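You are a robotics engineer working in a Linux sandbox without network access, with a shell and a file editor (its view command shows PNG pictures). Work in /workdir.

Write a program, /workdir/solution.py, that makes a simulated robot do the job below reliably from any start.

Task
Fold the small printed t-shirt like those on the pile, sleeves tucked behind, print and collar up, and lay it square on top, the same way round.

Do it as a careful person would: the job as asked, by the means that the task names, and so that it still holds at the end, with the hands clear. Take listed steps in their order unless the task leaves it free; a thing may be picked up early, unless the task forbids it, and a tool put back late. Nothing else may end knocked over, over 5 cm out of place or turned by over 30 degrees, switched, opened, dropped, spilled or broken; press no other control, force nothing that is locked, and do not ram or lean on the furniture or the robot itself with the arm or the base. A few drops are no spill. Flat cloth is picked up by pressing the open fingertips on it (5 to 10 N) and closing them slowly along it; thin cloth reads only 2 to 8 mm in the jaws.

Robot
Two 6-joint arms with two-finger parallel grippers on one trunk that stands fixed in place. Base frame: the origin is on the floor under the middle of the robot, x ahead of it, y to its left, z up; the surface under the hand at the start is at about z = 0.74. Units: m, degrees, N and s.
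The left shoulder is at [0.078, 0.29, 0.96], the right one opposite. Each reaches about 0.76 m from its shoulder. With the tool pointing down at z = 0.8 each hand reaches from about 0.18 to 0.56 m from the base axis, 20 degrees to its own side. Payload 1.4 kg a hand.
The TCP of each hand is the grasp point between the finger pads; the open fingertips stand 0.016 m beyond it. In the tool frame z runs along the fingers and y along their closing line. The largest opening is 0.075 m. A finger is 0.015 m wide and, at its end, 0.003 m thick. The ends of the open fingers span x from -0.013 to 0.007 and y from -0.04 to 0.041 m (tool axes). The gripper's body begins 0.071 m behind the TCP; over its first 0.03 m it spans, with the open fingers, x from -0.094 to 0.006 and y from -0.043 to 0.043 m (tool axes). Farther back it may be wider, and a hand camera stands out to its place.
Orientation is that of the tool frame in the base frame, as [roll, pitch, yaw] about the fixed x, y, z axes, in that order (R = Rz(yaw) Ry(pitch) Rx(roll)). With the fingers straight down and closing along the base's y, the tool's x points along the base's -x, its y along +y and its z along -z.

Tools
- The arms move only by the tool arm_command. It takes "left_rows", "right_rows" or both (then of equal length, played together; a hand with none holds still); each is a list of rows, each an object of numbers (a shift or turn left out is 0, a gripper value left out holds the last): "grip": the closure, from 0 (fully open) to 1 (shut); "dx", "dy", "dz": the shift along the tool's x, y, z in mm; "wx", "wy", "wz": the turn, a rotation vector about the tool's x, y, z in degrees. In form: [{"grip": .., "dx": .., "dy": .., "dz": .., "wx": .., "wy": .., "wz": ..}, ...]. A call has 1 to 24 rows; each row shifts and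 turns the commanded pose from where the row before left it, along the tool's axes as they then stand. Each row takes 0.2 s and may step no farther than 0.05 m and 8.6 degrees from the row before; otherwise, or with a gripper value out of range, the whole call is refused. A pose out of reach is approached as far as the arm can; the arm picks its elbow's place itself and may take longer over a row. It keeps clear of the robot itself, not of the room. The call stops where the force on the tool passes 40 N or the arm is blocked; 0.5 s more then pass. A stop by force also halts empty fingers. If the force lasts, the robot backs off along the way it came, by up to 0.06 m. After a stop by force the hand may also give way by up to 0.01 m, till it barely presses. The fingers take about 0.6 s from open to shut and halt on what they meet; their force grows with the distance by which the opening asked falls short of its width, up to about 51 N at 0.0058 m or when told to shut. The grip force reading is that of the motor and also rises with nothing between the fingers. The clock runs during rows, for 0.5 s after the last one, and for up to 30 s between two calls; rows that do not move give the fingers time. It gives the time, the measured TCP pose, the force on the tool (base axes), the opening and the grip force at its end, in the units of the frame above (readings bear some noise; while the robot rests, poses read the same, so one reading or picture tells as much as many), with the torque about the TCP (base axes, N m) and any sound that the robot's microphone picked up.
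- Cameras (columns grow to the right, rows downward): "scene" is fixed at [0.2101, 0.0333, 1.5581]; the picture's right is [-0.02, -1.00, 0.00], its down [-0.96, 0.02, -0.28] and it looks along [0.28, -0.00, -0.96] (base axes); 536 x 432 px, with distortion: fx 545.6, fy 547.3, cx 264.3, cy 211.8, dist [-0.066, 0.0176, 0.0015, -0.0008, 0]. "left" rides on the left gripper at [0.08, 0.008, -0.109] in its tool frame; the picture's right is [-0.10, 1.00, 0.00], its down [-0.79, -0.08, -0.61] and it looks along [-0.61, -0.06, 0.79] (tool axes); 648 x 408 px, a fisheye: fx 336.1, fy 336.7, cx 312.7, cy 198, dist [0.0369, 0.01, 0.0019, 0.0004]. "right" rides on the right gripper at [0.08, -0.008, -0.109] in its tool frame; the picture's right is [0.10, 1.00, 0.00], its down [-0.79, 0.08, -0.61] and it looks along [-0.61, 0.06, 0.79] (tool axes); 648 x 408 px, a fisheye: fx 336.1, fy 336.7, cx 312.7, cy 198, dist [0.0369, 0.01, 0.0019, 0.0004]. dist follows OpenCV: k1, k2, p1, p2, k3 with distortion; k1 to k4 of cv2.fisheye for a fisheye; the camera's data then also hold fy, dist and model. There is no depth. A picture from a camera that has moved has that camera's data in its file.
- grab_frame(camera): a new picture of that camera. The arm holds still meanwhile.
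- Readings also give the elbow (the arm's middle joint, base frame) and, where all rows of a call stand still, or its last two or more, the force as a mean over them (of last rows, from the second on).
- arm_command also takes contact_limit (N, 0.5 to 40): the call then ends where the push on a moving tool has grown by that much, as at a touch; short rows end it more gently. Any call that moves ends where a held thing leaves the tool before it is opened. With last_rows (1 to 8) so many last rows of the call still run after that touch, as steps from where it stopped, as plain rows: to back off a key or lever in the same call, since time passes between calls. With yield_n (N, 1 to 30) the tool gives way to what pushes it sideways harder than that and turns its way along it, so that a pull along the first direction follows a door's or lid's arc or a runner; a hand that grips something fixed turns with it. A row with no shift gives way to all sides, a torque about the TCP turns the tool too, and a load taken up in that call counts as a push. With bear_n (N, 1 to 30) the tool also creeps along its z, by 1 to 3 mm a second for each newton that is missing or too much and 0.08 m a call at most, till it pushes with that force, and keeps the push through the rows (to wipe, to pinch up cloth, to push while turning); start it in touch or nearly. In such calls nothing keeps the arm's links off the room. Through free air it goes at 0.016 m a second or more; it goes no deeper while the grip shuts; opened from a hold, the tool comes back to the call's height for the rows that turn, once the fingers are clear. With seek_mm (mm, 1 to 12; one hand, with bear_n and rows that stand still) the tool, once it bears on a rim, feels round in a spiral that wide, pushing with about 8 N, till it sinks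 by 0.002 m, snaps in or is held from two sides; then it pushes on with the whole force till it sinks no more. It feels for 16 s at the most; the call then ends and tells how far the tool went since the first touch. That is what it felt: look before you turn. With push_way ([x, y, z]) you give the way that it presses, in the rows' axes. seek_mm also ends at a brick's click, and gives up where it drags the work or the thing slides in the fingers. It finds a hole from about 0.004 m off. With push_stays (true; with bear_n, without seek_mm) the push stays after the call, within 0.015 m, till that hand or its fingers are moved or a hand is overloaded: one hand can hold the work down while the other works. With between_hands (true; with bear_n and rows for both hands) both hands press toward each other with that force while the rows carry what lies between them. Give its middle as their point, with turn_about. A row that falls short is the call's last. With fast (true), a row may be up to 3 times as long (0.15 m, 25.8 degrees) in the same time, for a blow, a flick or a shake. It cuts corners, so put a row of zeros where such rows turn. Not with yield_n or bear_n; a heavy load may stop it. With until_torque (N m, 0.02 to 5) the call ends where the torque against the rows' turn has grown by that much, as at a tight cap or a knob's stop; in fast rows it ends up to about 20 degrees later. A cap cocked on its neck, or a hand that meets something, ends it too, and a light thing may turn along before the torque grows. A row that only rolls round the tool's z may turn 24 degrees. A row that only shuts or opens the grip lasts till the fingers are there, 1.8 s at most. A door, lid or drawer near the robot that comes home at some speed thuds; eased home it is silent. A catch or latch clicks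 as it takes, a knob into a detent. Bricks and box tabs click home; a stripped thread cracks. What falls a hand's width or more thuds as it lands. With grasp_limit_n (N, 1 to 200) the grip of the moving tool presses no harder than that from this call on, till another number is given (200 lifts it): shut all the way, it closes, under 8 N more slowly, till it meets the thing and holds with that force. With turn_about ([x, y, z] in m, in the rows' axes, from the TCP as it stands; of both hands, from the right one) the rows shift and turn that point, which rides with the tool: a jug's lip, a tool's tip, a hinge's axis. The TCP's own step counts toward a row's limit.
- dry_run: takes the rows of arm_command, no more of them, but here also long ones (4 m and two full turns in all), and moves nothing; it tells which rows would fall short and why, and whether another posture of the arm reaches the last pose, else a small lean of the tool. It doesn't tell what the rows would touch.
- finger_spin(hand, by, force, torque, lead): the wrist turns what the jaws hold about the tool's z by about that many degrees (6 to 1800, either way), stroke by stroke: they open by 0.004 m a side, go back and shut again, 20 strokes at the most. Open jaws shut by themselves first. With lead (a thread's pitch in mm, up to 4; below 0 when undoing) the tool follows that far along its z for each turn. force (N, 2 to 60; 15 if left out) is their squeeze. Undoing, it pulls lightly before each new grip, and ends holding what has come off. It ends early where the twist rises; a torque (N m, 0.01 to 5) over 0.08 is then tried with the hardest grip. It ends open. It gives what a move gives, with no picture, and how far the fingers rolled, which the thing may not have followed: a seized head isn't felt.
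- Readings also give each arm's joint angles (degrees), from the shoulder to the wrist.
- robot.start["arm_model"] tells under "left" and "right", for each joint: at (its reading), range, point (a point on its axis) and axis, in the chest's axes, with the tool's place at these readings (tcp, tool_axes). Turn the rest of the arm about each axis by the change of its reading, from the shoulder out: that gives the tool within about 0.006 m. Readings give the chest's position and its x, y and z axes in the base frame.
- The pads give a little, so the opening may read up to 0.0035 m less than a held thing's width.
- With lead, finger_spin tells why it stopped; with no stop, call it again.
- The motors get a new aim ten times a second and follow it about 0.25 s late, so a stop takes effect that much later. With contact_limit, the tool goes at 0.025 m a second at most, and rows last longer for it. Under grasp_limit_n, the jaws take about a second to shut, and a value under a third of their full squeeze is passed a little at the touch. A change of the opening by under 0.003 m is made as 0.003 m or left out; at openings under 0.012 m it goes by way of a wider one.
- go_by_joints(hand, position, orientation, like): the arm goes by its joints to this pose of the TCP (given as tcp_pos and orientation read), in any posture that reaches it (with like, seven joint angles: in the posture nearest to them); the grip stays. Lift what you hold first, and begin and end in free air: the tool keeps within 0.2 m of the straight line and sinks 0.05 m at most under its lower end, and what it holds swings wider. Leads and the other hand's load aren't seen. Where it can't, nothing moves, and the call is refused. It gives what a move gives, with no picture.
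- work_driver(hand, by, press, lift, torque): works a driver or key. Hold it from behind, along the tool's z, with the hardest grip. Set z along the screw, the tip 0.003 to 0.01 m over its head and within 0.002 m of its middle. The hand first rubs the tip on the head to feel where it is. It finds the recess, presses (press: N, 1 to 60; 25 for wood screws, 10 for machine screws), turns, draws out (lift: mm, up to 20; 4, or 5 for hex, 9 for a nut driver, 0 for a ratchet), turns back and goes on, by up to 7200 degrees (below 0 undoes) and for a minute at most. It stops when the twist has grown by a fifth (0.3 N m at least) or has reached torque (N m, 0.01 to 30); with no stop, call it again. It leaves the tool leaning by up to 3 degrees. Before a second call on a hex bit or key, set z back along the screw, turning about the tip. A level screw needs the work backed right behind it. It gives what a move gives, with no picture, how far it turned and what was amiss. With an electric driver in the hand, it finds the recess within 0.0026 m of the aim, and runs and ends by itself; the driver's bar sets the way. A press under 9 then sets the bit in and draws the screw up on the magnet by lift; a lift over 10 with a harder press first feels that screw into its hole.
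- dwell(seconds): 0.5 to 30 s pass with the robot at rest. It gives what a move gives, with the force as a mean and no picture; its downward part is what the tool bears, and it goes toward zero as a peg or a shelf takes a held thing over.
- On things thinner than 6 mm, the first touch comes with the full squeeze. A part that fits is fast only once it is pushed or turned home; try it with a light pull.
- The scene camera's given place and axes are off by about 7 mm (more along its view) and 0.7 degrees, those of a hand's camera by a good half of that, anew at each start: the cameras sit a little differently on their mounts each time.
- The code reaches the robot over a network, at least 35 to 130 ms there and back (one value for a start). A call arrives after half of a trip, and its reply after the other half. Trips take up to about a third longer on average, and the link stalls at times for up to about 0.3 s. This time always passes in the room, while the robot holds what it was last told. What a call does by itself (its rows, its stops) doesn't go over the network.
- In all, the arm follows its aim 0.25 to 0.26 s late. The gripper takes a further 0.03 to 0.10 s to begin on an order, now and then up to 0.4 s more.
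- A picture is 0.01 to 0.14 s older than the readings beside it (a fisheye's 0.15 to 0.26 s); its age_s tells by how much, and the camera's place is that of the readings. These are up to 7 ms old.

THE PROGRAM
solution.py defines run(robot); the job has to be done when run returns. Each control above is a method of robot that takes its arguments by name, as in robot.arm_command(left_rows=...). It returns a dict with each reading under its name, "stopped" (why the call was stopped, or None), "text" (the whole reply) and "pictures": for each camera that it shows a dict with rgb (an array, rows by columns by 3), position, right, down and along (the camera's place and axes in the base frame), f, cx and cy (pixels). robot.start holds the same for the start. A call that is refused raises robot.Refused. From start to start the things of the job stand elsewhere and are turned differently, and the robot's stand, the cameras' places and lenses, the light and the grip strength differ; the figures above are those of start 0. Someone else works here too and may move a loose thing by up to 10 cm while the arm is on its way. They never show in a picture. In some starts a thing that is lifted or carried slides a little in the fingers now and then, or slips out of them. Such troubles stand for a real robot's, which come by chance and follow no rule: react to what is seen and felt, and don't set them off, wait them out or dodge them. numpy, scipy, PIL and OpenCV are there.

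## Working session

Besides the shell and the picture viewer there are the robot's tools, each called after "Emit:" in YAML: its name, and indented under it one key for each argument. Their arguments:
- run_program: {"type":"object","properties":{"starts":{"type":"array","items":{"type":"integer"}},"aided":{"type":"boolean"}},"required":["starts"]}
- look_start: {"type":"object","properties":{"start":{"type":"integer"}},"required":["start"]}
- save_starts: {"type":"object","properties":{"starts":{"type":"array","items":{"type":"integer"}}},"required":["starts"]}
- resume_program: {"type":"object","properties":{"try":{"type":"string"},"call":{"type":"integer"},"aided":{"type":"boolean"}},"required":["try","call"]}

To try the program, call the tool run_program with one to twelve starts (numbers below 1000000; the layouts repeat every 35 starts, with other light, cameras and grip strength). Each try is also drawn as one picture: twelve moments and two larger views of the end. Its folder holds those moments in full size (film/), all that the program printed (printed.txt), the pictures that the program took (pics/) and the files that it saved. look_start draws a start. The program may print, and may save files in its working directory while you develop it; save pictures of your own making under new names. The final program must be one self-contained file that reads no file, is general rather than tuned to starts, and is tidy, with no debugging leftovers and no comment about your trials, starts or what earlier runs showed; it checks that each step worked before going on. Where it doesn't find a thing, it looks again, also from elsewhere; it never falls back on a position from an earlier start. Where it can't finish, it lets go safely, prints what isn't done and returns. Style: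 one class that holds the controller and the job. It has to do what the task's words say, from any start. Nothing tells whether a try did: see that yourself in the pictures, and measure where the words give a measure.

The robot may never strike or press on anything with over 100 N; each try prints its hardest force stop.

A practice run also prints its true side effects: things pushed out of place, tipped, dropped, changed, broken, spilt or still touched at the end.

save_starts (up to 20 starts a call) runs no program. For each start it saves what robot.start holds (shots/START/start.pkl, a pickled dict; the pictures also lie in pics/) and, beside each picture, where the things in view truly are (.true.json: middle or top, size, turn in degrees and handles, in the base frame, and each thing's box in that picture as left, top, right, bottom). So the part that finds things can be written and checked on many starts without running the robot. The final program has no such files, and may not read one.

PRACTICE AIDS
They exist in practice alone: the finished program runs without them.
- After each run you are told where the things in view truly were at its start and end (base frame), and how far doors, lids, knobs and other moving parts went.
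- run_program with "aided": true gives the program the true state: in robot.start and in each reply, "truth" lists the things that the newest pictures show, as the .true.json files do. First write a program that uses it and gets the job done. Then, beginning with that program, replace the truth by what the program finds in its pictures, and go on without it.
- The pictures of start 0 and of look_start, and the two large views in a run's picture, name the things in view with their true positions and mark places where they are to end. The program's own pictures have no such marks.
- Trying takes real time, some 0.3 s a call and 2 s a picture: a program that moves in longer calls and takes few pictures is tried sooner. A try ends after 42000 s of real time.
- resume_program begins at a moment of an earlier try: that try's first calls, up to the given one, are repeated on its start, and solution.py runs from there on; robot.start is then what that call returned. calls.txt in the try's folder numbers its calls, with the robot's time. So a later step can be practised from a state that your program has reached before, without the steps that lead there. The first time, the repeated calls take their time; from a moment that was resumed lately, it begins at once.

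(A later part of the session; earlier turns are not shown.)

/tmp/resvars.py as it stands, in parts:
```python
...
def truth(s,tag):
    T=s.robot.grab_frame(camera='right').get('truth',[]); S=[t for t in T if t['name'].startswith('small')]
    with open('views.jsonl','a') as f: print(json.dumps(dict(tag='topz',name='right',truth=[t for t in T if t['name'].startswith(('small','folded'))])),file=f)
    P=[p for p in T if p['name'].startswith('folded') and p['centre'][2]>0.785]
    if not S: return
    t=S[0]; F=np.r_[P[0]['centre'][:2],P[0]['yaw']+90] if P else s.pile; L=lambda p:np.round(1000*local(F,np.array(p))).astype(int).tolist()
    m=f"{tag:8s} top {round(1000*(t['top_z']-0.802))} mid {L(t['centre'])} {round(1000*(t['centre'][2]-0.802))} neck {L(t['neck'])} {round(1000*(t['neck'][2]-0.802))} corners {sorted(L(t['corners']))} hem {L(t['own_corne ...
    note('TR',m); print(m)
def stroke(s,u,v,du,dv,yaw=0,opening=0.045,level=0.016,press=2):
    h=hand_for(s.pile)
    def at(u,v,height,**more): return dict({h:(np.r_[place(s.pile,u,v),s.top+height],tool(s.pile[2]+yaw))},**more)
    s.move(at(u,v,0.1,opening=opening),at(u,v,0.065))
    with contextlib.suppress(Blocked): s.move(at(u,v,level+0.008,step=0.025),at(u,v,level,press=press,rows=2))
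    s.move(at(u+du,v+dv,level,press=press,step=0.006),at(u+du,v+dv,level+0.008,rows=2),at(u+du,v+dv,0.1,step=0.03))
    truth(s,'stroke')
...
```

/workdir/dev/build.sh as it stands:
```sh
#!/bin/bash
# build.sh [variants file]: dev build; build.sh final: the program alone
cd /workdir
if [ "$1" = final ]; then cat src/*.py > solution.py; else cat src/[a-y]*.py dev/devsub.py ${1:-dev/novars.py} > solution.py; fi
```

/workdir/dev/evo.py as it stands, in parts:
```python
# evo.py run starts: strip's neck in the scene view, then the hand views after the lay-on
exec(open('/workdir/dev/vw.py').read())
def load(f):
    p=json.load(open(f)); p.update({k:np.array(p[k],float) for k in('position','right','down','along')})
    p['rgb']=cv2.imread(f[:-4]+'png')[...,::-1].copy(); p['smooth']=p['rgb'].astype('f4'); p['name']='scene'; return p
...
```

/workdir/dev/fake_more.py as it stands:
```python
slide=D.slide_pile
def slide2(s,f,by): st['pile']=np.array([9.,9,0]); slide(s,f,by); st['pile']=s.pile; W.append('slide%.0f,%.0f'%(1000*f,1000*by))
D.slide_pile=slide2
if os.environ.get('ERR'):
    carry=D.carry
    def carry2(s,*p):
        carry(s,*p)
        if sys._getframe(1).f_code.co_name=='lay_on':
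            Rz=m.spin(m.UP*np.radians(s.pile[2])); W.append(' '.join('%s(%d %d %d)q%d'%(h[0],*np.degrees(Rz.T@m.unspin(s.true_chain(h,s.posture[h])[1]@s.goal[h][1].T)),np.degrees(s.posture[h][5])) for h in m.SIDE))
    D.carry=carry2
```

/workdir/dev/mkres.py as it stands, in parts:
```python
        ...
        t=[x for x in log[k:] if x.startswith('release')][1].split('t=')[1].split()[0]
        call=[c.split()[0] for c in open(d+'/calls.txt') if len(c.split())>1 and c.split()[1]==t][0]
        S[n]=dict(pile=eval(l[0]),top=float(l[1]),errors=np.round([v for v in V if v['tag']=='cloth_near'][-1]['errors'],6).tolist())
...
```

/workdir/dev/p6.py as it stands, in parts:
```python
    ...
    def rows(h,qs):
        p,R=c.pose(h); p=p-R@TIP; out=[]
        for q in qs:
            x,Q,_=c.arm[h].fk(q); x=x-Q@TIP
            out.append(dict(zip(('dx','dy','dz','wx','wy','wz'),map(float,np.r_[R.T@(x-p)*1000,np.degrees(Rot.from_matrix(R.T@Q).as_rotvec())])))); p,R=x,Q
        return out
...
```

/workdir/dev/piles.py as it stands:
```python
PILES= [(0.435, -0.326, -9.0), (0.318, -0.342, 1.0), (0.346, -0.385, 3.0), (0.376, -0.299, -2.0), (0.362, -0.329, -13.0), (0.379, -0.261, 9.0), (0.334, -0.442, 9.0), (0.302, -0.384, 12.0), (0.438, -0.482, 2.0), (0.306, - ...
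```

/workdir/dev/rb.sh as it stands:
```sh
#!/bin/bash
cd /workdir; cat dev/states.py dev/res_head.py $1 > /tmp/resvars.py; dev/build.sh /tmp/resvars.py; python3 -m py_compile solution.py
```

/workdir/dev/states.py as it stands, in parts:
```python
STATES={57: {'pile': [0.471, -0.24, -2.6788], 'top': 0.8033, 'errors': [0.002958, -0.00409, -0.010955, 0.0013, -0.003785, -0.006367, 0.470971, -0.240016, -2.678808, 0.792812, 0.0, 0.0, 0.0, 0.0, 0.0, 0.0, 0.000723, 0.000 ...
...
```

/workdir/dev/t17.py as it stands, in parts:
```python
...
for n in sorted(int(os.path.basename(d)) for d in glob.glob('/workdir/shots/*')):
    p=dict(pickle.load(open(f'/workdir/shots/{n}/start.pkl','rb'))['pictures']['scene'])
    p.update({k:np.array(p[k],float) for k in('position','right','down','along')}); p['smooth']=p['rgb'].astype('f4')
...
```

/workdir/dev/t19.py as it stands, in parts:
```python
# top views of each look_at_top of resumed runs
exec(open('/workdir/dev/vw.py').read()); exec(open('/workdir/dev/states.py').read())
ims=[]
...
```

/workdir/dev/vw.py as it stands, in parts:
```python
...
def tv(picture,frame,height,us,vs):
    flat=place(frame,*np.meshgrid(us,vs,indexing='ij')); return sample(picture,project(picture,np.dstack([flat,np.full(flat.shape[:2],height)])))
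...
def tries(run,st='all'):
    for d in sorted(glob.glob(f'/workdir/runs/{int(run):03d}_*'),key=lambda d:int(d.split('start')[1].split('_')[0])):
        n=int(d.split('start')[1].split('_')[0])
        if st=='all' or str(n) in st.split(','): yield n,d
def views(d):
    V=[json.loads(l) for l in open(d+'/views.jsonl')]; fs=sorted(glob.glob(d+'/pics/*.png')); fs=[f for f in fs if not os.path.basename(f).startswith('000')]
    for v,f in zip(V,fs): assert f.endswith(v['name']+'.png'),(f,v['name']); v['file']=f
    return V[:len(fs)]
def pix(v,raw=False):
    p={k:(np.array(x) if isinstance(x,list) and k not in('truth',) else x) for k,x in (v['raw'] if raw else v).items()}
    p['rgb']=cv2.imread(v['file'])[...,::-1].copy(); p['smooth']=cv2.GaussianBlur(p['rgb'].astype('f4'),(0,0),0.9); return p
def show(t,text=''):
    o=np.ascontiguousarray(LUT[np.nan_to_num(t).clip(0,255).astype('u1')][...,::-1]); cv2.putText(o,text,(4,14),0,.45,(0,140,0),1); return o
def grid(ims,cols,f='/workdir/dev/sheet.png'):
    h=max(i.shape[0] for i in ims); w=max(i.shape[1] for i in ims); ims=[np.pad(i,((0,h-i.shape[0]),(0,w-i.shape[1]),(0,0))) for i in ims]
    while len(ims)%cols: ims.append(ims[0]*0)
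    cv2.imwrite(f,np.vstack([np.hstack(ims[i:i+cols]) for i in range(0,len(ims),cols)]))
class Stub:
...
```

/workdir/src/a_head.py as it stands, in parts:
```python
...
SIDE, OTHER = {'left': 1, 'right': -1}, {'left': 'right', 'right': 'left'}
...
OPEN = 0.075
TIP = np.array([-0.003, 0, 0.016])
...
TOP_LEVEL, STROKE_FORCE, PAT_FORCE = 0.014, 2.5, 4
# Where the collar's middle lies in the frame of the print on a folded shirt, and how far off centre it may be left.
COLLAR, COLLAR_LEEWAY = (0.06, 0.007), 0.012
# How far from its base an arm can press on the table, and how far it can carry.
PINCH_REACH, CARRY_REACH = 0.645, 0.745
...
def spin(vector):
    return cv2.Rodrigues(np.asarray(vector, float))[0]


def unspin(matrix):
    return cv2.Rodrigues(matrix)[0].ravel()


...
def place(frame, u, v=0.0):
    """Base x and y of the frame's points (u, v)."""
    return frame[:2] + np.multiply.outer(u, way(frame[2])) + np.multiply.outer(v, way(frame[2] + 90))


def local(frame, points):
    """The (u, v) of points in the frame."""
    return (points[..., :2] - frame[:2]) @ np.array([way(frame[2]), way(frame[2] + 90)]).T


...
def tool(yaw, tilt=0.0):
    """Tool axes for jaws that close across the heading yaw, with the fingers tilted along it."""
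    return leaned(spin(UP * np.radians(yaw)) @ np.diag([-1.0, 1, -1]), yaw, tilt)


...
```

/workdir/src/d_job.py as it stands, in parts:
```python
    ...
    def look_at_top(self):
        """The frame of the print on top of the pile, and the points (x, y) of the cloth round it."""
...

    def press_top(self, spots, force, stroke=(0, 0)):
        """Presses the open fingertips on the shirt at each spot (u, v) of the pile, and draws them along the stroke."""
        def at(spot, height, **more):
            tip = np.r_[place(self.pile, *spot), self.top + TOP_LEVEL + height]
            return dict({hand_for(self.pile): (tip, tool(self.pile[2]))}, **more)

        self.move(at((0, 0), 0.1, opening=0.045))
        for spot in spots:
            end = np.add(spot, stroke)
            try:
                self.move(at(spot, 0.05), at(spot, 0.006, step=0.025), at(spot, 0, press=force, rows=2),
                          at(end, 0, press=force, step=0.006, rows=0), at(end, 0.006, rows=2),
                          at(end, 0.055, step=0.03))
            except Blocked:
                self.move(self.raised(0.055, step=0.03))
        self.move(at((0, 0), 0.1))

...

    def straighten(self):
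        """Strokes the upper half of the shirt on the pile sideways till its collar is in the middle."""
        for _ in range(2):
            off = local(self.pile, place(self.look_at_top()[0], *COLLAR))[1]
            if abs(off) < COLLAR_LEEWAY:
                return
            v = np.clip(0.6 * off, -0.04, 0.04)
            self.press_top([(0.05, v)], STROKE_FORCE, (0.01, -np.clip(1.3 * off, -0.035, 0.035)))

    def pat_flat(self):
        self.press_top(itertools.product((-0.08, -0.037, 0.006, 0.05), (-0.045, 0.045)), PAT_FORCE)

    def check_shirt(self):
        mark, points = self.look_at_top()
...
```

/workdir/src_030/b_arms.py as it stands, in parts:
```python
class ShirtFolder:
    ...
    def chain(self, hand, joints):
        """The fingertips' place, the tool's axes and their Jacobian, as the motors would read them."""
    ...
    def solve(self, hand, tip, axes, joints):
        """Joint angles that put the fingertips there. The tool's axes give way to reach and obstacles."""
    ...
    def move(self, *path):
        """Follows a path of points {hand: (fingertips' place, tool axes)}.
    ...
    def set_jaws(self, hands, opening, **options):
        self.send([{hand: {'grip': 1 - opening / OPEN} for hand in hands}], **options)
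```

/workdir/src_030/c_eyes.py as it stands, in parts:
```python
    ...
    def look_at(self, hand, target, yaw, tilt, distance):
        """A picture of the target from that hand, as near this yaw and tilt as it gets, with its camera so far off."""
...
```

```bash
cd /workdir && cat runs/034_start580/pics/134_right.json; echo; cat runs/034_start580/pics/000_right.json; echo; ls shots | tr '\n' ' '; cat dev/fake.py | head -70; cp solution.py solution_034.py; cp -r src src_034
```

```text
{"position": [0.3256, -0.2727, 1.0697], "right": [0.2794, 0.9562, 0.0875], "down": [0.826, -0.2858, 0.4858], "along": [0.4896, -0.0634, -0.8697], "f": 336.1, "cx": 312.7, "cy": 198.0, "fy": 336.7, "dist": [0.0369, 0.01, 0.0019, 0.0004], "model": "fisheye", "age_s": 0.207}
{"position": [0.2169, -0.169, 1.1103], "right": [-0.1053, 0.9943, 0.016], "down": [0.7885, 0.0737, 0.6106], "along": [0.6059, 0.077, -0.7918], "f": 336.1, "cx": 312.7, "cy": 198.0, "fy": 336.7, "dist": [0.0369, 0.01, 0.0019, 0.0004], "model": "fisheye", "age_s": 0.211}
0 1 10 11 12 13 14 15 16 17 18 19 2 20 21 22 23 24 25 26 27 28 29 3 30 31 32 33 34 4 400 401 402 403 404 405 406 407 408 409 410 411 412 413 414 415 416 417 418 419 420 421 422 423 424 425 426 427 428 429 430 431 432 433 434 435 436 437 438 439 5 6 7 8 9 # kinematic stand-in for the robot, with rendered pictures: checks rows, clearances and the flow
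import sys,pickle,json,os,numpy as np,importlib.util,time,cv2
sys.path.insert(0,'/workdir/dev')
from scipy.spatial.transform import Rotation as Rot
exec(open('/workdir/dev/piles.py').read()); import builtins
import coll; S,B=pickle.load(open('/workdir/dev/coll.pkl','rb'))
class Fake:
    class Refused(Exception): pass
    def __init__(s,i):
        s.start=pickle.load(open(f'/workdir/shots/{i%35}/start.pkl','rb')); T={}
        for c in ('scene','left','right'):
            for t in json.load(open(f'/workdir/shots/{i%35}/pics/000_{c}.true.json'))['things']: T[(t['name'],tuple(t['centre']))]=t
        s.truth=list(T.values()); s.now=dict(s.start); s.now['text']=''; s.now['stopped']=None
        s.P={h:(np.array(s.now[h+'_tcp_pos']),Rot.from_euler('xyz',s.now[h+'_orientation'],degrees=True).as_matrix()) for h in('left','right')}
    def arm_command(s,left_rows=None,right_rows=None,**k):
        n=0
        for h,rows in(('left',left_rows),('right',right_rows)):
            if not rows: continue
            assert len(rows)<=24; n=len(rows); p,R=s.P[h]
            for r in rows:
                d=np.array([r.get(a,0) for a in('dx','dy','dz')])/1000; w=np.array([r.get(a,0) for a in('wx','wy','wz')])
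                assert np.linalg.norm(d)<=0.05 and np.linalg.norm(w)<=8.6,(d,w)
                p=p+R@d; R=R@Rot.from_rotvec(np.radians(w)).as_matrix()
                if 'grip' in r: assert 0<=r['grip']<=1; s.now[h+'_opening']=max(0.005,0.075*(1-r['grip']))
            s.P[h]=(p,R); s.now[h+'_tcp_pos']=p.tolist(); s.now[h+'_orientation']=Rot.from_matrix(R).as_euler('xyz',degrees=True).tolist()
            s.now[h+'_joint angles']=np.insert(np.degrees(s.c.posture[h]),2,0).tolist()
        s.now['time']=round(s.now['time']+0.2*n+0.5,1); return dict(s.now)
    def grab_frame(s,camera): return dict(pictures={camera:s.start['pictures'][camera]})
def one(i):
    d=f'/tmp/fake/start{i}'; os.system(f'rm -rf {d}; mkdir -p {d}'); os.chdir(d)
    sp=importlib.util.spec_from_file_location('sol','/workdir/solution.py'); m=importlib.util.module_from_spec(sp); sp.loader.exec_module(m)
    f=Fake(i); T=[t for t in f.truth if t['name'].startswith('small')][0]; D=m.Dev
    a=m.heading_of(np.array(T['neck'][:2])-T['centre'][:2]); st=dict(shirt=np.r_[T['centre'][:2]-0.231*m.way(a),a],pile=np.array(PILES[i%35]))
    arms={h:coll.Arm(f.start['arm_model'][h]) for h in m.SIDE}; Q=[]; W=[]; E=[]
    init,aim,send,pull=D.__init__,D.aim,D.send,D.pull_closer
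    def init2(s,r): init(s,r); f.c=s
    def aim2(s,h,tip,axes,press):
        r=aim(s,h,tip,axes,press); Q.append([coll.frames(arms[x],s.posture[x],m.SIDE[x]) for x in m.SIDE])
        p,R,_=s.true_chain(h,s.posture[h]); E.append((np.linalg.norm(p-tip),np.degrees(np.linalg.norm(m.unspin(R@axes.T))),h[0])); return r
    def send2(s,rows,**k):
        if Q:
            F=np.array(Q); g=coll.gap(F[:,0],F[:,1],S); b=np.minimum(coll.body(F[:,0],S,B),coll.body(F[:,1],S,B)); z=min((coll.centres(F[:,i],S)[:,16:,2]-S[16:,3]).min() for i in (0,1))-0.74
            C=np.concatenate([coll.centres(F[:,i],S) for i in (0,1)],1); S2=np.r_[S,S]; k2=np.r_[np.arange(24)>15,np.arange(24)>15]; pg=(np.maximum(m.beyond_edges(st['pile'],C),C[...,2]-0.802)-S2[:,3])[:,k2].min()
            e=max(E); w=[t%v for t,v,bad in(('arm%.0f',g.min()*1000,g.min()<0.012),('pile%.0f',pg*1000,pg<0.008),('body%.0f',b.min()*1000,b.min()<0.006),('z%.0f',z*1000,z<0.008),('short%s%.0f',(e[2],e[0]*1000),e[0]>0.006),('turn%.0f',max(x[1] for x in E),max(x[1] for x in E)>TURN)) if bad]
            if w: W.append('%s@%.0f '%(m.caller(),s.reading['time'])+','.join(w))
        Q.clear(); E.clear(); return send(s,rows,**k)
    def pull2(s,shirt,by): pull(s,shirt,by); st['shirt']=m.shifted(shirt,-by); W.append('pull%.0f'%(by*1000))
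    def find_shirt(s): s.errors[m.THING][:3]=st['shirt']; return st['shirt']
    def measure(s,p,top): list(s.views_of(st['pile'],0.802)); s.pile,s.top=st['pile'],0.802; return True
    def find_pile(s,shirt): s.measure_pile(0,0)
    D.__init__,D.aim,D.send,D.pull_closer,D.find_shirt,D.measure_pile,D.find_pile=init2,aim2,send2,pull2,find_shirt,measure,find_pile
    D.align=lambda *a,**k:True; D.find_tucked=lambda s,F,side:F; D.find_strip=lambda s,F:F; D.widths=np.zeros(3); D.look_at_top=lambda s:(list(s.views_of(s.pile,s.top+0.02)),setattr(s,'mark',s.pile),(s.pile,s.pile[None,:2]))[2]
    if os.path.exists('/workdir/dev/fake_more.py'): exec(open('/workdir/dev/fake_more.py').read(),dict(globals(),**locals()))
    t=time.time(); m.run(f); return ' '.join(map(str,(i,'cpu %.0f'%(time.time()-t),'sim',f.now['time'],'; '.join(W))))
TURN=float(os.environ.get('TURN',99))
if __name__=='__main__':
    import multiprocessing as mp
    with mp.Pool(2) as p:
        for l in p.imap(one,list(map(int,sys.argv[1:])) or range(35)): print(l)
```

Emit:
save_starts:
  starts: [579,580,592,585,534,574,570,531]

```text
shots/579: start.pkl, pics/000_scene.true.json, pics/000_right.true.json, pics/000_left.true.json
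shots/580: start.pkl, pics/000_scene.true.json, pics/000_right.true.json, pics/000_left.true.json
shots/592: start.pkl, pics/000_scene.true.json, pics/000_right.true.json, pics/000_left.true.json
shots/585: start.pkl, pics/000_scene.true.json, pics/000_right.true.json, pics/000_left.true.json
shots/534: start.pkl, pics/000_scene.true.json, pics/000_right.true.json, pics/000_left.true.json
shots/574: start.pkl, pics/000_scene.true.json, pics/000_right.true.json, pics/000_left.true.json
shots/570: start.pkl, pics/000_scene.true.json, pics/000_right.true.json, pics/000_left.true.json
shots/531: start.pkl, pics/000_scene.true.json, pics/000_right.true.json, pics/000_left.true.json
```

```bash
cd /workdir && cat > dev/replay.py <<'EOF'
# replay.py run:start ...: the state after the lay-on of final-build tries, from their pictures
exec(open('/workdir/dev/vw.py').read())
class Done(Exception): pass
class Rob:
    class Refused(Exception): pass
    def __init__(s,n,d):
        s.start=pickle.load(open(f'/workdir/shots/{n}/start.pkl','rb')); s.files=[f for f in sorted(glob.glob(d+'/pics/*.json')) if '/000_' not in f]; s.k=0; s.mount={}
        for h in SIDE:
            R=Rotation.from_euler('xyz',s.start[h+'_orientation'],degrees=True).as_matrix(); p=s.start['pictures'][h]
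            s.mount[h]=(R.T@(np.array(p['position'])-s.start[h+'_tcp_pos']),R.T@np.array([p['right'],p['down'],p['along']]).T)
    def grab_frame(s,camera):
        f=s.files[s.k]; s.k+=1; assert f.endswith(camera+'.json'),(f,camera)
        p=json.load(open(f)); p['rgb']=cv2.imread(f[:-4]+'png')[...,::-1].copy(); c=s.c
        if camera in SIDE:
            R=np.array([p['right'],p['down'],p['along']]).T@s.mount[camera][1].T; tip=np.array(p['position'])-R@s.mount[camera][0]+R@TIP; q=c.posture[camera].copy()
            for _ in range(8):
                t,A,J=c.chain(camera,q); q+=np.linalg.solve(J,np.r_[tip-t,unspin(spin(unspin(R))@A.T)])
            c.reading[camera+'_joint angles']=np.insert(np.degrees(q),2,0)
        return dict(pictures={camera:p})
class Re(ShirtFolder):
    def send(s,rows,**k):
        s.reading=dict(s.reading,text='')
        for h in SIDE: s.reading[h+'_joint angles']=np.insert(np.degrees(s.posture[h]),2,0); s.reading[h+'_opening']=0.006
    def straighten(s): raise Done
if __name__=='__main__':
  S={}
  for a in sys.argv[1:]:
    run,n=a.split(':')
    for n,d in tries(run,n):
        r=Rob(n,d); c=r.c=Re(r)
        try: c.run()
        except Done: pass
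        calls=[l.split() for l in open(d+'/calls.txt')]; g=[int(l[0]) for l in calls if l[-1]=='grab_frame']
        S[n]=dict(pile=c.pile.tolist(),top=float(c.top),home=None if c.home is None else c.home.tolist(),errors=np.round(c.errors,6).tolist())
        print(os.path.basename(d),'resume at',g[r.k]-2,'next picture',os.path.basename(r.files[r.k]),c.pile,c.top,c.home,np.degrees(c.errors[31:37]),calls[g[r.k]-5:g[r.k]+1])
  m=Stub(0).start
  open('/workdir/dev/states.py','w').write('STATES='+repr(S)+'\nMODEL='+repr(json.loads(json.dumps(m['arm_model'],default=lambda a:a.tolist())))+'\n')
EOF
time python3 dev/replay.py 34:579,580,592,585,574,570 33:534,531; head -3 runs/034_start580/calls.txt
```

```text
034_start570 resume at 109 next picture 137_right.json [ 0.352 -0.343 -2.266] 0.8054132890155634 [ 0.347 -0.479 -3.166] [-0.01  -0.032  0.048  1.811  1.699  0.788] [['107', '193.2', 's', 'arm_command'], ['108', '194.2', 's', 'arm_command'], ['109', '199.2', 's', 'arm_command'], ['110', '202.0', 's', 'arm_command'], ['111', '202.1', 's', 'grab_frame'], ['112', '205.0', 's', 'arm_command']]
034_start574 resume at 104 next picture 131_right.json [ 0.399 -0.335  7.486] 0.8033977859437298 [ 0.422 -0.482  7.215] [-0.181 -0.046 -0.042 -1.043  0.031 -0.117] [['102', '183.3', 's', 'arm_command'], ['103', '184.2', 's', 'arm_command'], ['104', '189.4', 's', 'arm_command'], ['105', '192.4', 's', 'arm_command'], ['106', '192.5', 's', 'grab_frame'], ['107', '195.4', 's', 'arm_command']]
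034_start579 resume at 104 next picture 132_right.json [  0.407  -0.28  -15.966] 0.8036379497021953 [  0.366  -0.414 -15.731] [-0.18  -0.05  -0.043  0.664  1.125 -0.883] [['102', '189.3', 's', 'arm_command'], ['103', '194.8', 's', 'arm_command'], ['104', '200.0', 's', 'arm_command'], ['105', '203.1', 's', 'arm_command'], ['106', '203.2', 's', 'grab_frame'], ['107', '206.1', 's', 'arm_command']]
034_start580 resume at 104 next picture 132_right.json [ 0.442 -0.28  -3.078] 0.801109231935525 [ 0.438 -0.431 -2.178] [-0.032 -0.083 -0.155 -2.396 -0.242 -0.416] [['102', '190.7', 's', 'arm_command'], ['103', '196.3', 's', 'arm_command'], ['104', '201.4', 's', 'arm_command'], ['105', '204.6', 's', 'arm_command'], ['106', '204.7', 's', 'grab_frame'], ['107', '207.7', 's', 'arm_command']]
034_start585 resume at 103 next picture 130_right.json [ 0.361 -0.34  -0.978] 0.8039348799939131 [ 0.359 -0.402 -1.724] [-0.019 -0.043 -0.029  3.405  1.495 -1.652] [['101', '182.1', 's', 'arm_command'], ['102', '183.1', 's', 'arm_command'], ['103', '188.0', 's', 'arm_command'], ['104', '190.8', 's', 'arm_command'], ['105', '190.9', 's', 'grab_frame'], ['106', '193.8', 's', 'arm_command']]
034_start592 resume at 87 next picture 112_right.json [ 0.3   -0.341  3.706] 0.8026322975642509 None [-0.363  0.032  0.077  4.02   0.115 -2.811] [['85', '147.0', 's', 'arm_command'], ['86', '148.0', 's', 'arm_command'], ['87', '153.3', 's', 'arm_command'], ['88', '156.4', 's', 'arm_command'], ['89', '156.4', 's', 'grab_frame'], ['90', '159.4', 's', 'arm_command']]
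033_start531 resume at 97 next picture 124_right.json [ 0.324 -0.402 11.26 ] 0.8041005326693373 [ 0.33  -0.442 10.547] [-0.069 -0.038  0.014  2.105  0.644 -1.191] [['95', '171.7', 's', 'arm_command'], ['96', '175.0', 's', 'arm_command'], ['97', '178.3', 's', 'arm_command'], ['98', '181.1', 's', 'arm_command'], ['99', '181.2', 's', 'grab_frame'], ['100', '184.1', 's', 'arm_command']]
033_start534 resume at 82 next picture 106_right.json [ 0.304 -0.299  4.944] 0.8028465097105557 None [-0.194  0.     0.019  3.272 -1.579  0.069] [['80', '144.7', 's', 'arm_command'], ['81', '150.5', 's', 'arm_command'], ['82', '156.0', 's', 'arm_command'], ['83', '158.9', 's', 'arm_command'], ['84', '159.0', 's', 'grab_frame'], ['85', '161.9', 's', 'arm_command']]
1 2.1 s arm_command
2 2.2 s grab_frame
3 5.5 s arm_command
real	1m12.205s
user	1m10.584s
sys	0m2.176s
```

```bash
cd /workdir && cat > dev/r3.py <<'EOF'
def shot(s,tag):
    s.look_at('right',np.r_[place(s.pile,0.075,0),s.top+0.02],s.pile[2],-25,0.27); truth(s,tag)
def collar(s):
    m,p=s.look_at_top(); c=local(s.pile,place(m,*COLLAR)); print('collar',np.round(c*1000)); return c
def spread(s,u,v,start=0.04,level=0.016,press=2):
    h='right'
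    def at(height,**more): return dict({h:(np.r_[place(s.pile,u,v),s.top+height],tool(s.pile[2]))},**more)
    s.move(at(0.1,opening=start),at(0.065))
    with contextlib.suppress(Blocked): s.move(at(level+0.008,step=0.025),at(level,press=press,rows=2))
    s.set_jaws([h],OPEN)
    s.move(at(level+0.008,rows=2),at(0.1,step=0.03))
EOF
cat > dev/r3a.py <<'EOF'
def JOB(s):
    c=collar(s); shot(s,'laid')
    for side in (np.sign(c[1]),-np.sign(c[1])):
        stroke(s,0.065,c[1]+side*0.055,0.008,side*0.025-(c[1] if side*c[1]<0 else 0),opening=0.02,level=0.014,press=2.5); shot(s,'stroked')
    s.pat_flat(); shot(s,'patted')
EOF
cat dev/r3.py dev/r3a.py > /tmp/job.py; dev/rb.sh /tmp/job.py
```

```text
(no output)
```

Emit:
resume_program:
  try: "034_start580"
  call: 104
  aided: true

```text
start 580: the program ran to its end; ended at 263 s after 39 calls; force stops 0; side effects: tee pile was pushed out of place; picture: runs/036_start580/film.png
truly, at the start (base frame, m): small printed t-shirt middle [0.506, -0.032, 0.742], its own corners (two of the hem, then the upper outer ends) [[0.286, 0.149, 0.742], [0.264, -0.183, 0.742], [0.604, -0.292, 0.743], [0.637, 0.212, 0.743]], the middle of its top edge [0.709, -0.046, 0.742], 100% lying open; folded printed t-shirt middle [0.437, -0.429, 0.792], turned -94.0 degrees; folded printed t-shirt middle [0.44, -0.438, 0.771], turned -93.0 degrees; folded printed t-shirt middle [0.446, -0.434, 0.75], turned -95.0 degrees
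truly, at the end (base frame, m): small printed t-shirt middle [0.439, -0.289, 0.815], its own corners (two of the hem, then the upper outer ends) [[0.527, -0.253, 0.807], [0.52, -0.333, 0.811], [0.511, -0.277, 0.803], [0.442, -0.299, 0.817]], the middle of its top edge [0.555, -0.305, 0.801], 28% lying open; folded printed t-shirt middle [0.44, -0.282, 0.792], turned -94.0 degrees; folded printed t-shirt middle [0.444, -0.289, 0.771], turned -93.0 degrees; folded printed t-shirt middle [0.448, -0.29, 0.75], turned -92.0 degrees; banded t-shirt roll middle [0.472, -0.648, 0.76], turned -89.0 degrees
truly, parts that move: brown carton left bottom flap turns from 90 (shut) to 0 (open) degrees: 0 at the start, 0 to 0 on the way, 0 at the end; brown carton left wall turns from 90 (shut) to 0 (open) degrees: 2 at the start, 2 to 2 on the way, 2 at the end; brown carton front bottom flap turns from 90 (shut) to 0 (open) degrees: 0 at the start, 0 to 0 on the way, 0 at the end; brown carton left top flap turns from 90 (shut) to 0 (open) degrees: 0 at the start, 0 to 0 on the way, 0 at the end; brown carton front top flap turns from 90 (shut) to 0 (open) degrees: 0 at the start, 0 to 0 on the way, 0 at the end
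collar [75. 26.]
laid     top 50 mid [-3, 6] 20 neck [94, 23] 2 corners [[-97, 79], [-89, -78], [94, 75], [115, -76]] hem [[83, 42], [80, -10]] pile [-2. -2.]
stroke   top 49 mid [-1, 7] 19 neck [113, 27] 16 corners [[-97, 80], [-89, -77], [100, 85], [115, -77]] hem [[83, 42], [80, -10]] pile [-2. -2.]
stroked  top 49 mid [-1, 7] 19 neck [113, 27] 16 corners [[-97, 80], [-89, -77], [100, 85], [115, -77]] hem [[83, 42], [80, -10]] pile [-2. -2.]
stroke   top 48 mid [0, -7] 17 neck [115, -17] 0 corners [[-87, -84], [-82, 81], [102, 70], [103, -119]] hem [[85, 36], [83, -43]] pile [-2. -2.]
stroked  top 48 mid [0, -7] 17 neck [115, -17] 0 corners [[-87, -84], [-82, 81], [102, 70], [103, -119]] hem [[85, 36], [83, -43]] pile [-2. -2.]
patted   top 37 mid [-1, -7] 13 neck [116, -15] -1 corners [[-93, -88], [-87, 85], [103, -114], [105, 73]] hem [[85, 35], [83, -45]] pile [-2. -2.]
```

```bash
cd /workdir && cat > dev/shots.py <<'EOF'
# shots.py run...: the 'shot' pictures of resumed runs, from above
exec(open('/workdir/dev/vw.py').read()); exec(open('/workdir/dev/states.py').read())
ims=[]; rows=[]
for r in sys.argv[1:]:
  for n,d in tries(r):
    V=[json.loads(l) for l in open(d+'/views.jsonl')]; fs=[f for f in sorted(glob.glob(d+'/pics/*.png'))]; fs=fs[-len(V):]; row=[]
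    for k,(v,f) in enumerate(zip(V,fs)):
        v['file']=f
        if v['tag']=='shot':
            P=[p for p in V[k+1]['truth'] if p['name'].startswith('folded') and p['centre'][2]>0.785]; F=np.array(STATES[n]['pile'])
            o=show(tv(pix(v),F,0.815,np.arange(0.16,-0.15,-0.001),np.arange(0.15,-0.15,-0.001)),f'{r} {n}'); cv2.rectangle(o,(150-94,160-114),(150+94,160+114),(0,200,0),1); row.append(o)
    rows.append(row)
W=max(map(len,rows)); grid([i for row in rows for i in row+[row[0]*0]*(W-len(row))],W)
EOF
python3 dev/shots.py 36; ls runs/036_start580/pics | head -30
```

```text
136_right.json
136_right.png
139_right.json
139_right.png
141_right.json
141_right.png
144_right.json
144_right.png
145_right.json
145_right.png
150_right.json
150_right.png
152_right.json
152_right.png
153_right.json
153_right.png
158_right.json
158_right.png
160_right.json
160_right.png
161_right.json
161_right.png
175_right.json
175_right.png
176_right.json
176_right.png
```

View /workdir/dev/sheet.png

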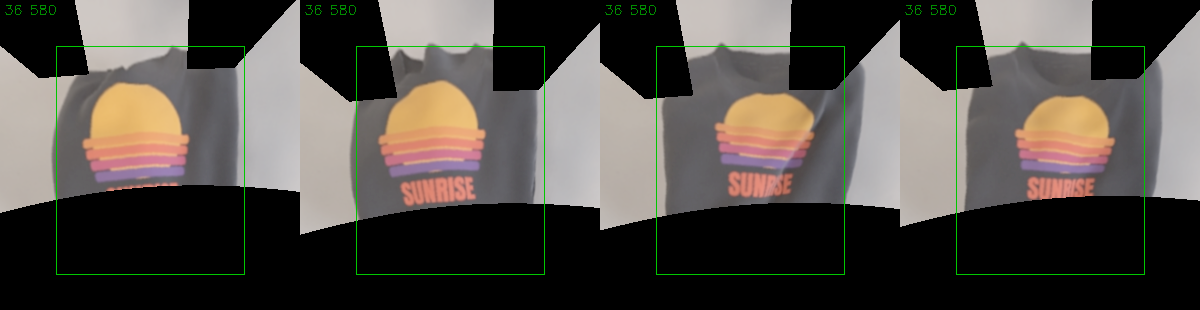

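```bash
cd /workdir && python3 - <<'EOF'
import re
p='src/d_job.py'; s=open(p).read()
a=s.index('    def straighten(self):'); b=s.index('    def pat_flat(self):')
s=s[:a]+'''    def straighten(self):
        """Strokes the shoulders outward in turn, till the collar is taut and in the middle.

        The first strokes go too far on purpose, so as to draw out what slack there is.
        """
        for beyond in OVERSHOOTS:
            off = local(self.pile, place(self.look_at_top()[0], *COLLAR))[1]
            if not beyond and abs(off) < COLLAR_LEEWAY:
                return
            side, by = -np.copysign(1, off), min(1.1 * abs(off) + beyond, 0.05)
            self.press_top([(SHOULDER[0], off + side * SHOULDER[1])], 0.02, STROKE_FORCE, (0.005, side * by))

'''+s[b:]
s=s.replace("(-0.045, 0.045)), PAT_FORCE)","(-0.045, 0.045)), 0.045, PAT_FORCE)")
s=s.replace("def press_top(self, spots, force, stroke=(0, 0)):","def press_top(self, spots, opening, force, stroke=(0, 0)):").replace("self.move(at((0, 0), 0.1, opening=0.045))","self.move(at((0, 0), 0.1, opening=opening))")
open(p,'w').write(s)
p='src/a_head.py'; s=open(p).read()
s=s.replace("COLLAR, COLLAR_LEEWAY = (0.06, 0.007), 0.012\n","COLLAR, COLLAR_LEEWAY = (0.06, 0.007), 0.009\n# Where a stroke begins on a shoulder (u, and v from the collar), and how far one after the other goes too far.\nSHOULDER, OVERSHOOTS = (0.065, 0.053), (0.022, 0.005, 0, 0)\n")
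open(p,'w').write(s)
EOF
diff -r src_034 src; dev/build.sh; python3 dev/fake.py 19 20 32 25 9 6 14 10 2>&1 | cut -c1-400
```

```text
diff -r src_034/a_head.py src/a_head.py
67c67,69
< COLLAR, COLLAR_LEEWAY = (0.06, 0.007), 0.012
---
> COLLAR, COLLAR_LEEWAY = (0.06, 0.007), 0.009
> # Where a stroke begins on a shoulder (u, and v from the collar), and how far one after the other goes too far.
> SHOULDER, OVERSHOOTS = (0.065, 0.053), (0.022, 0.005, 0, 0)
diff -r src_034/d_job.py src/d_job.py
288c288
<     def press_top(self, spots, force, stroke=(0, 0)):
---
>     def press_top(self, spots, opening, force, stroke=(0, 0)):
294c294
<         self.move(at((0, 0), 0.1, opening=0.045))
---
>         self.move(at((0, 0), 0.1, opening=opening))
375,376c375,379
<         """Strokes the upper half of the shirt on the pile sideways till its collar is in the middle."""
<         for _ in range(2):
---
>         """Strokes the shoulders outward in turn, till the collar is taut and in the middle.
> 
>         The first strokes go too far on purpose, so as to draw out what slack there is.
>         """
>         for beyond in OVERSHOOTS:
378c381
<             if abs(off) < COLLAR_LEEWAY:
---
>             if not beyond and abs(off) < COLLAR_LEEWAY:
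380,381c383,384
<             v = np.clip(0.6 * off, -0.04, 0.04)
<             self.press_top([(0.05, v)], STROKE_FORCE, (0.01, -np.clip(1.3 * off, -0.035, 0.035)))
---
>             side, by = -np.copysign(1, off), min(1.1 * abs(off) + beyond, 0.05)
>             self.press_top([(SHOULDER[0], off + side * SHOULDER[1])], 0.02, STROKE_FORCE, (0.005, side * by))
384c387
<         self.press_top(itertools.product((-0.08, -0.037, 0.006, 0.05), (-0.045, 0.045)), PAT_FORCE)
---
>         self.press_top(itertools.product((-0.08, -0.037, 0.006, 0.05), (-0.045, 0.045)), 0.045, PAT_FORCE)
The shirt lies folded on the pile.
The shirt lies folded on the pile.
The shirt lies folded on the pile.
The shirt lies folded on the pile.
The shirt lies folded on the pile.
The shirt lies folded on the pile.
The shirt lies folded on the pile.
The shirt lies folded on the pile.
19 cpu 11 sim 289.9 pull26; slide0,145; slide0,-151
20 cpu 12 sim 315.7 pull47; slide0,155; slide-23,46; slide23,-207
32 cpu 8 sim 215.5 lay_on@122 body-0; release@127 body2
25 cpu 10 sim 286.9 pull68; slide0,55; slide0,-61
9 cpu 8 sim 209.4 lay_on@115 body-0; release@120 body2
6 cpu 10 sim 274.1 slide0,40; lay_on@142 body4; slide0,-46
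14 cpu 11 sim 295.9 pull74; slide0,150; slide0,-156
10 cpu 10 sim 290.5 pull34; slide0,135; slide0,-141
```

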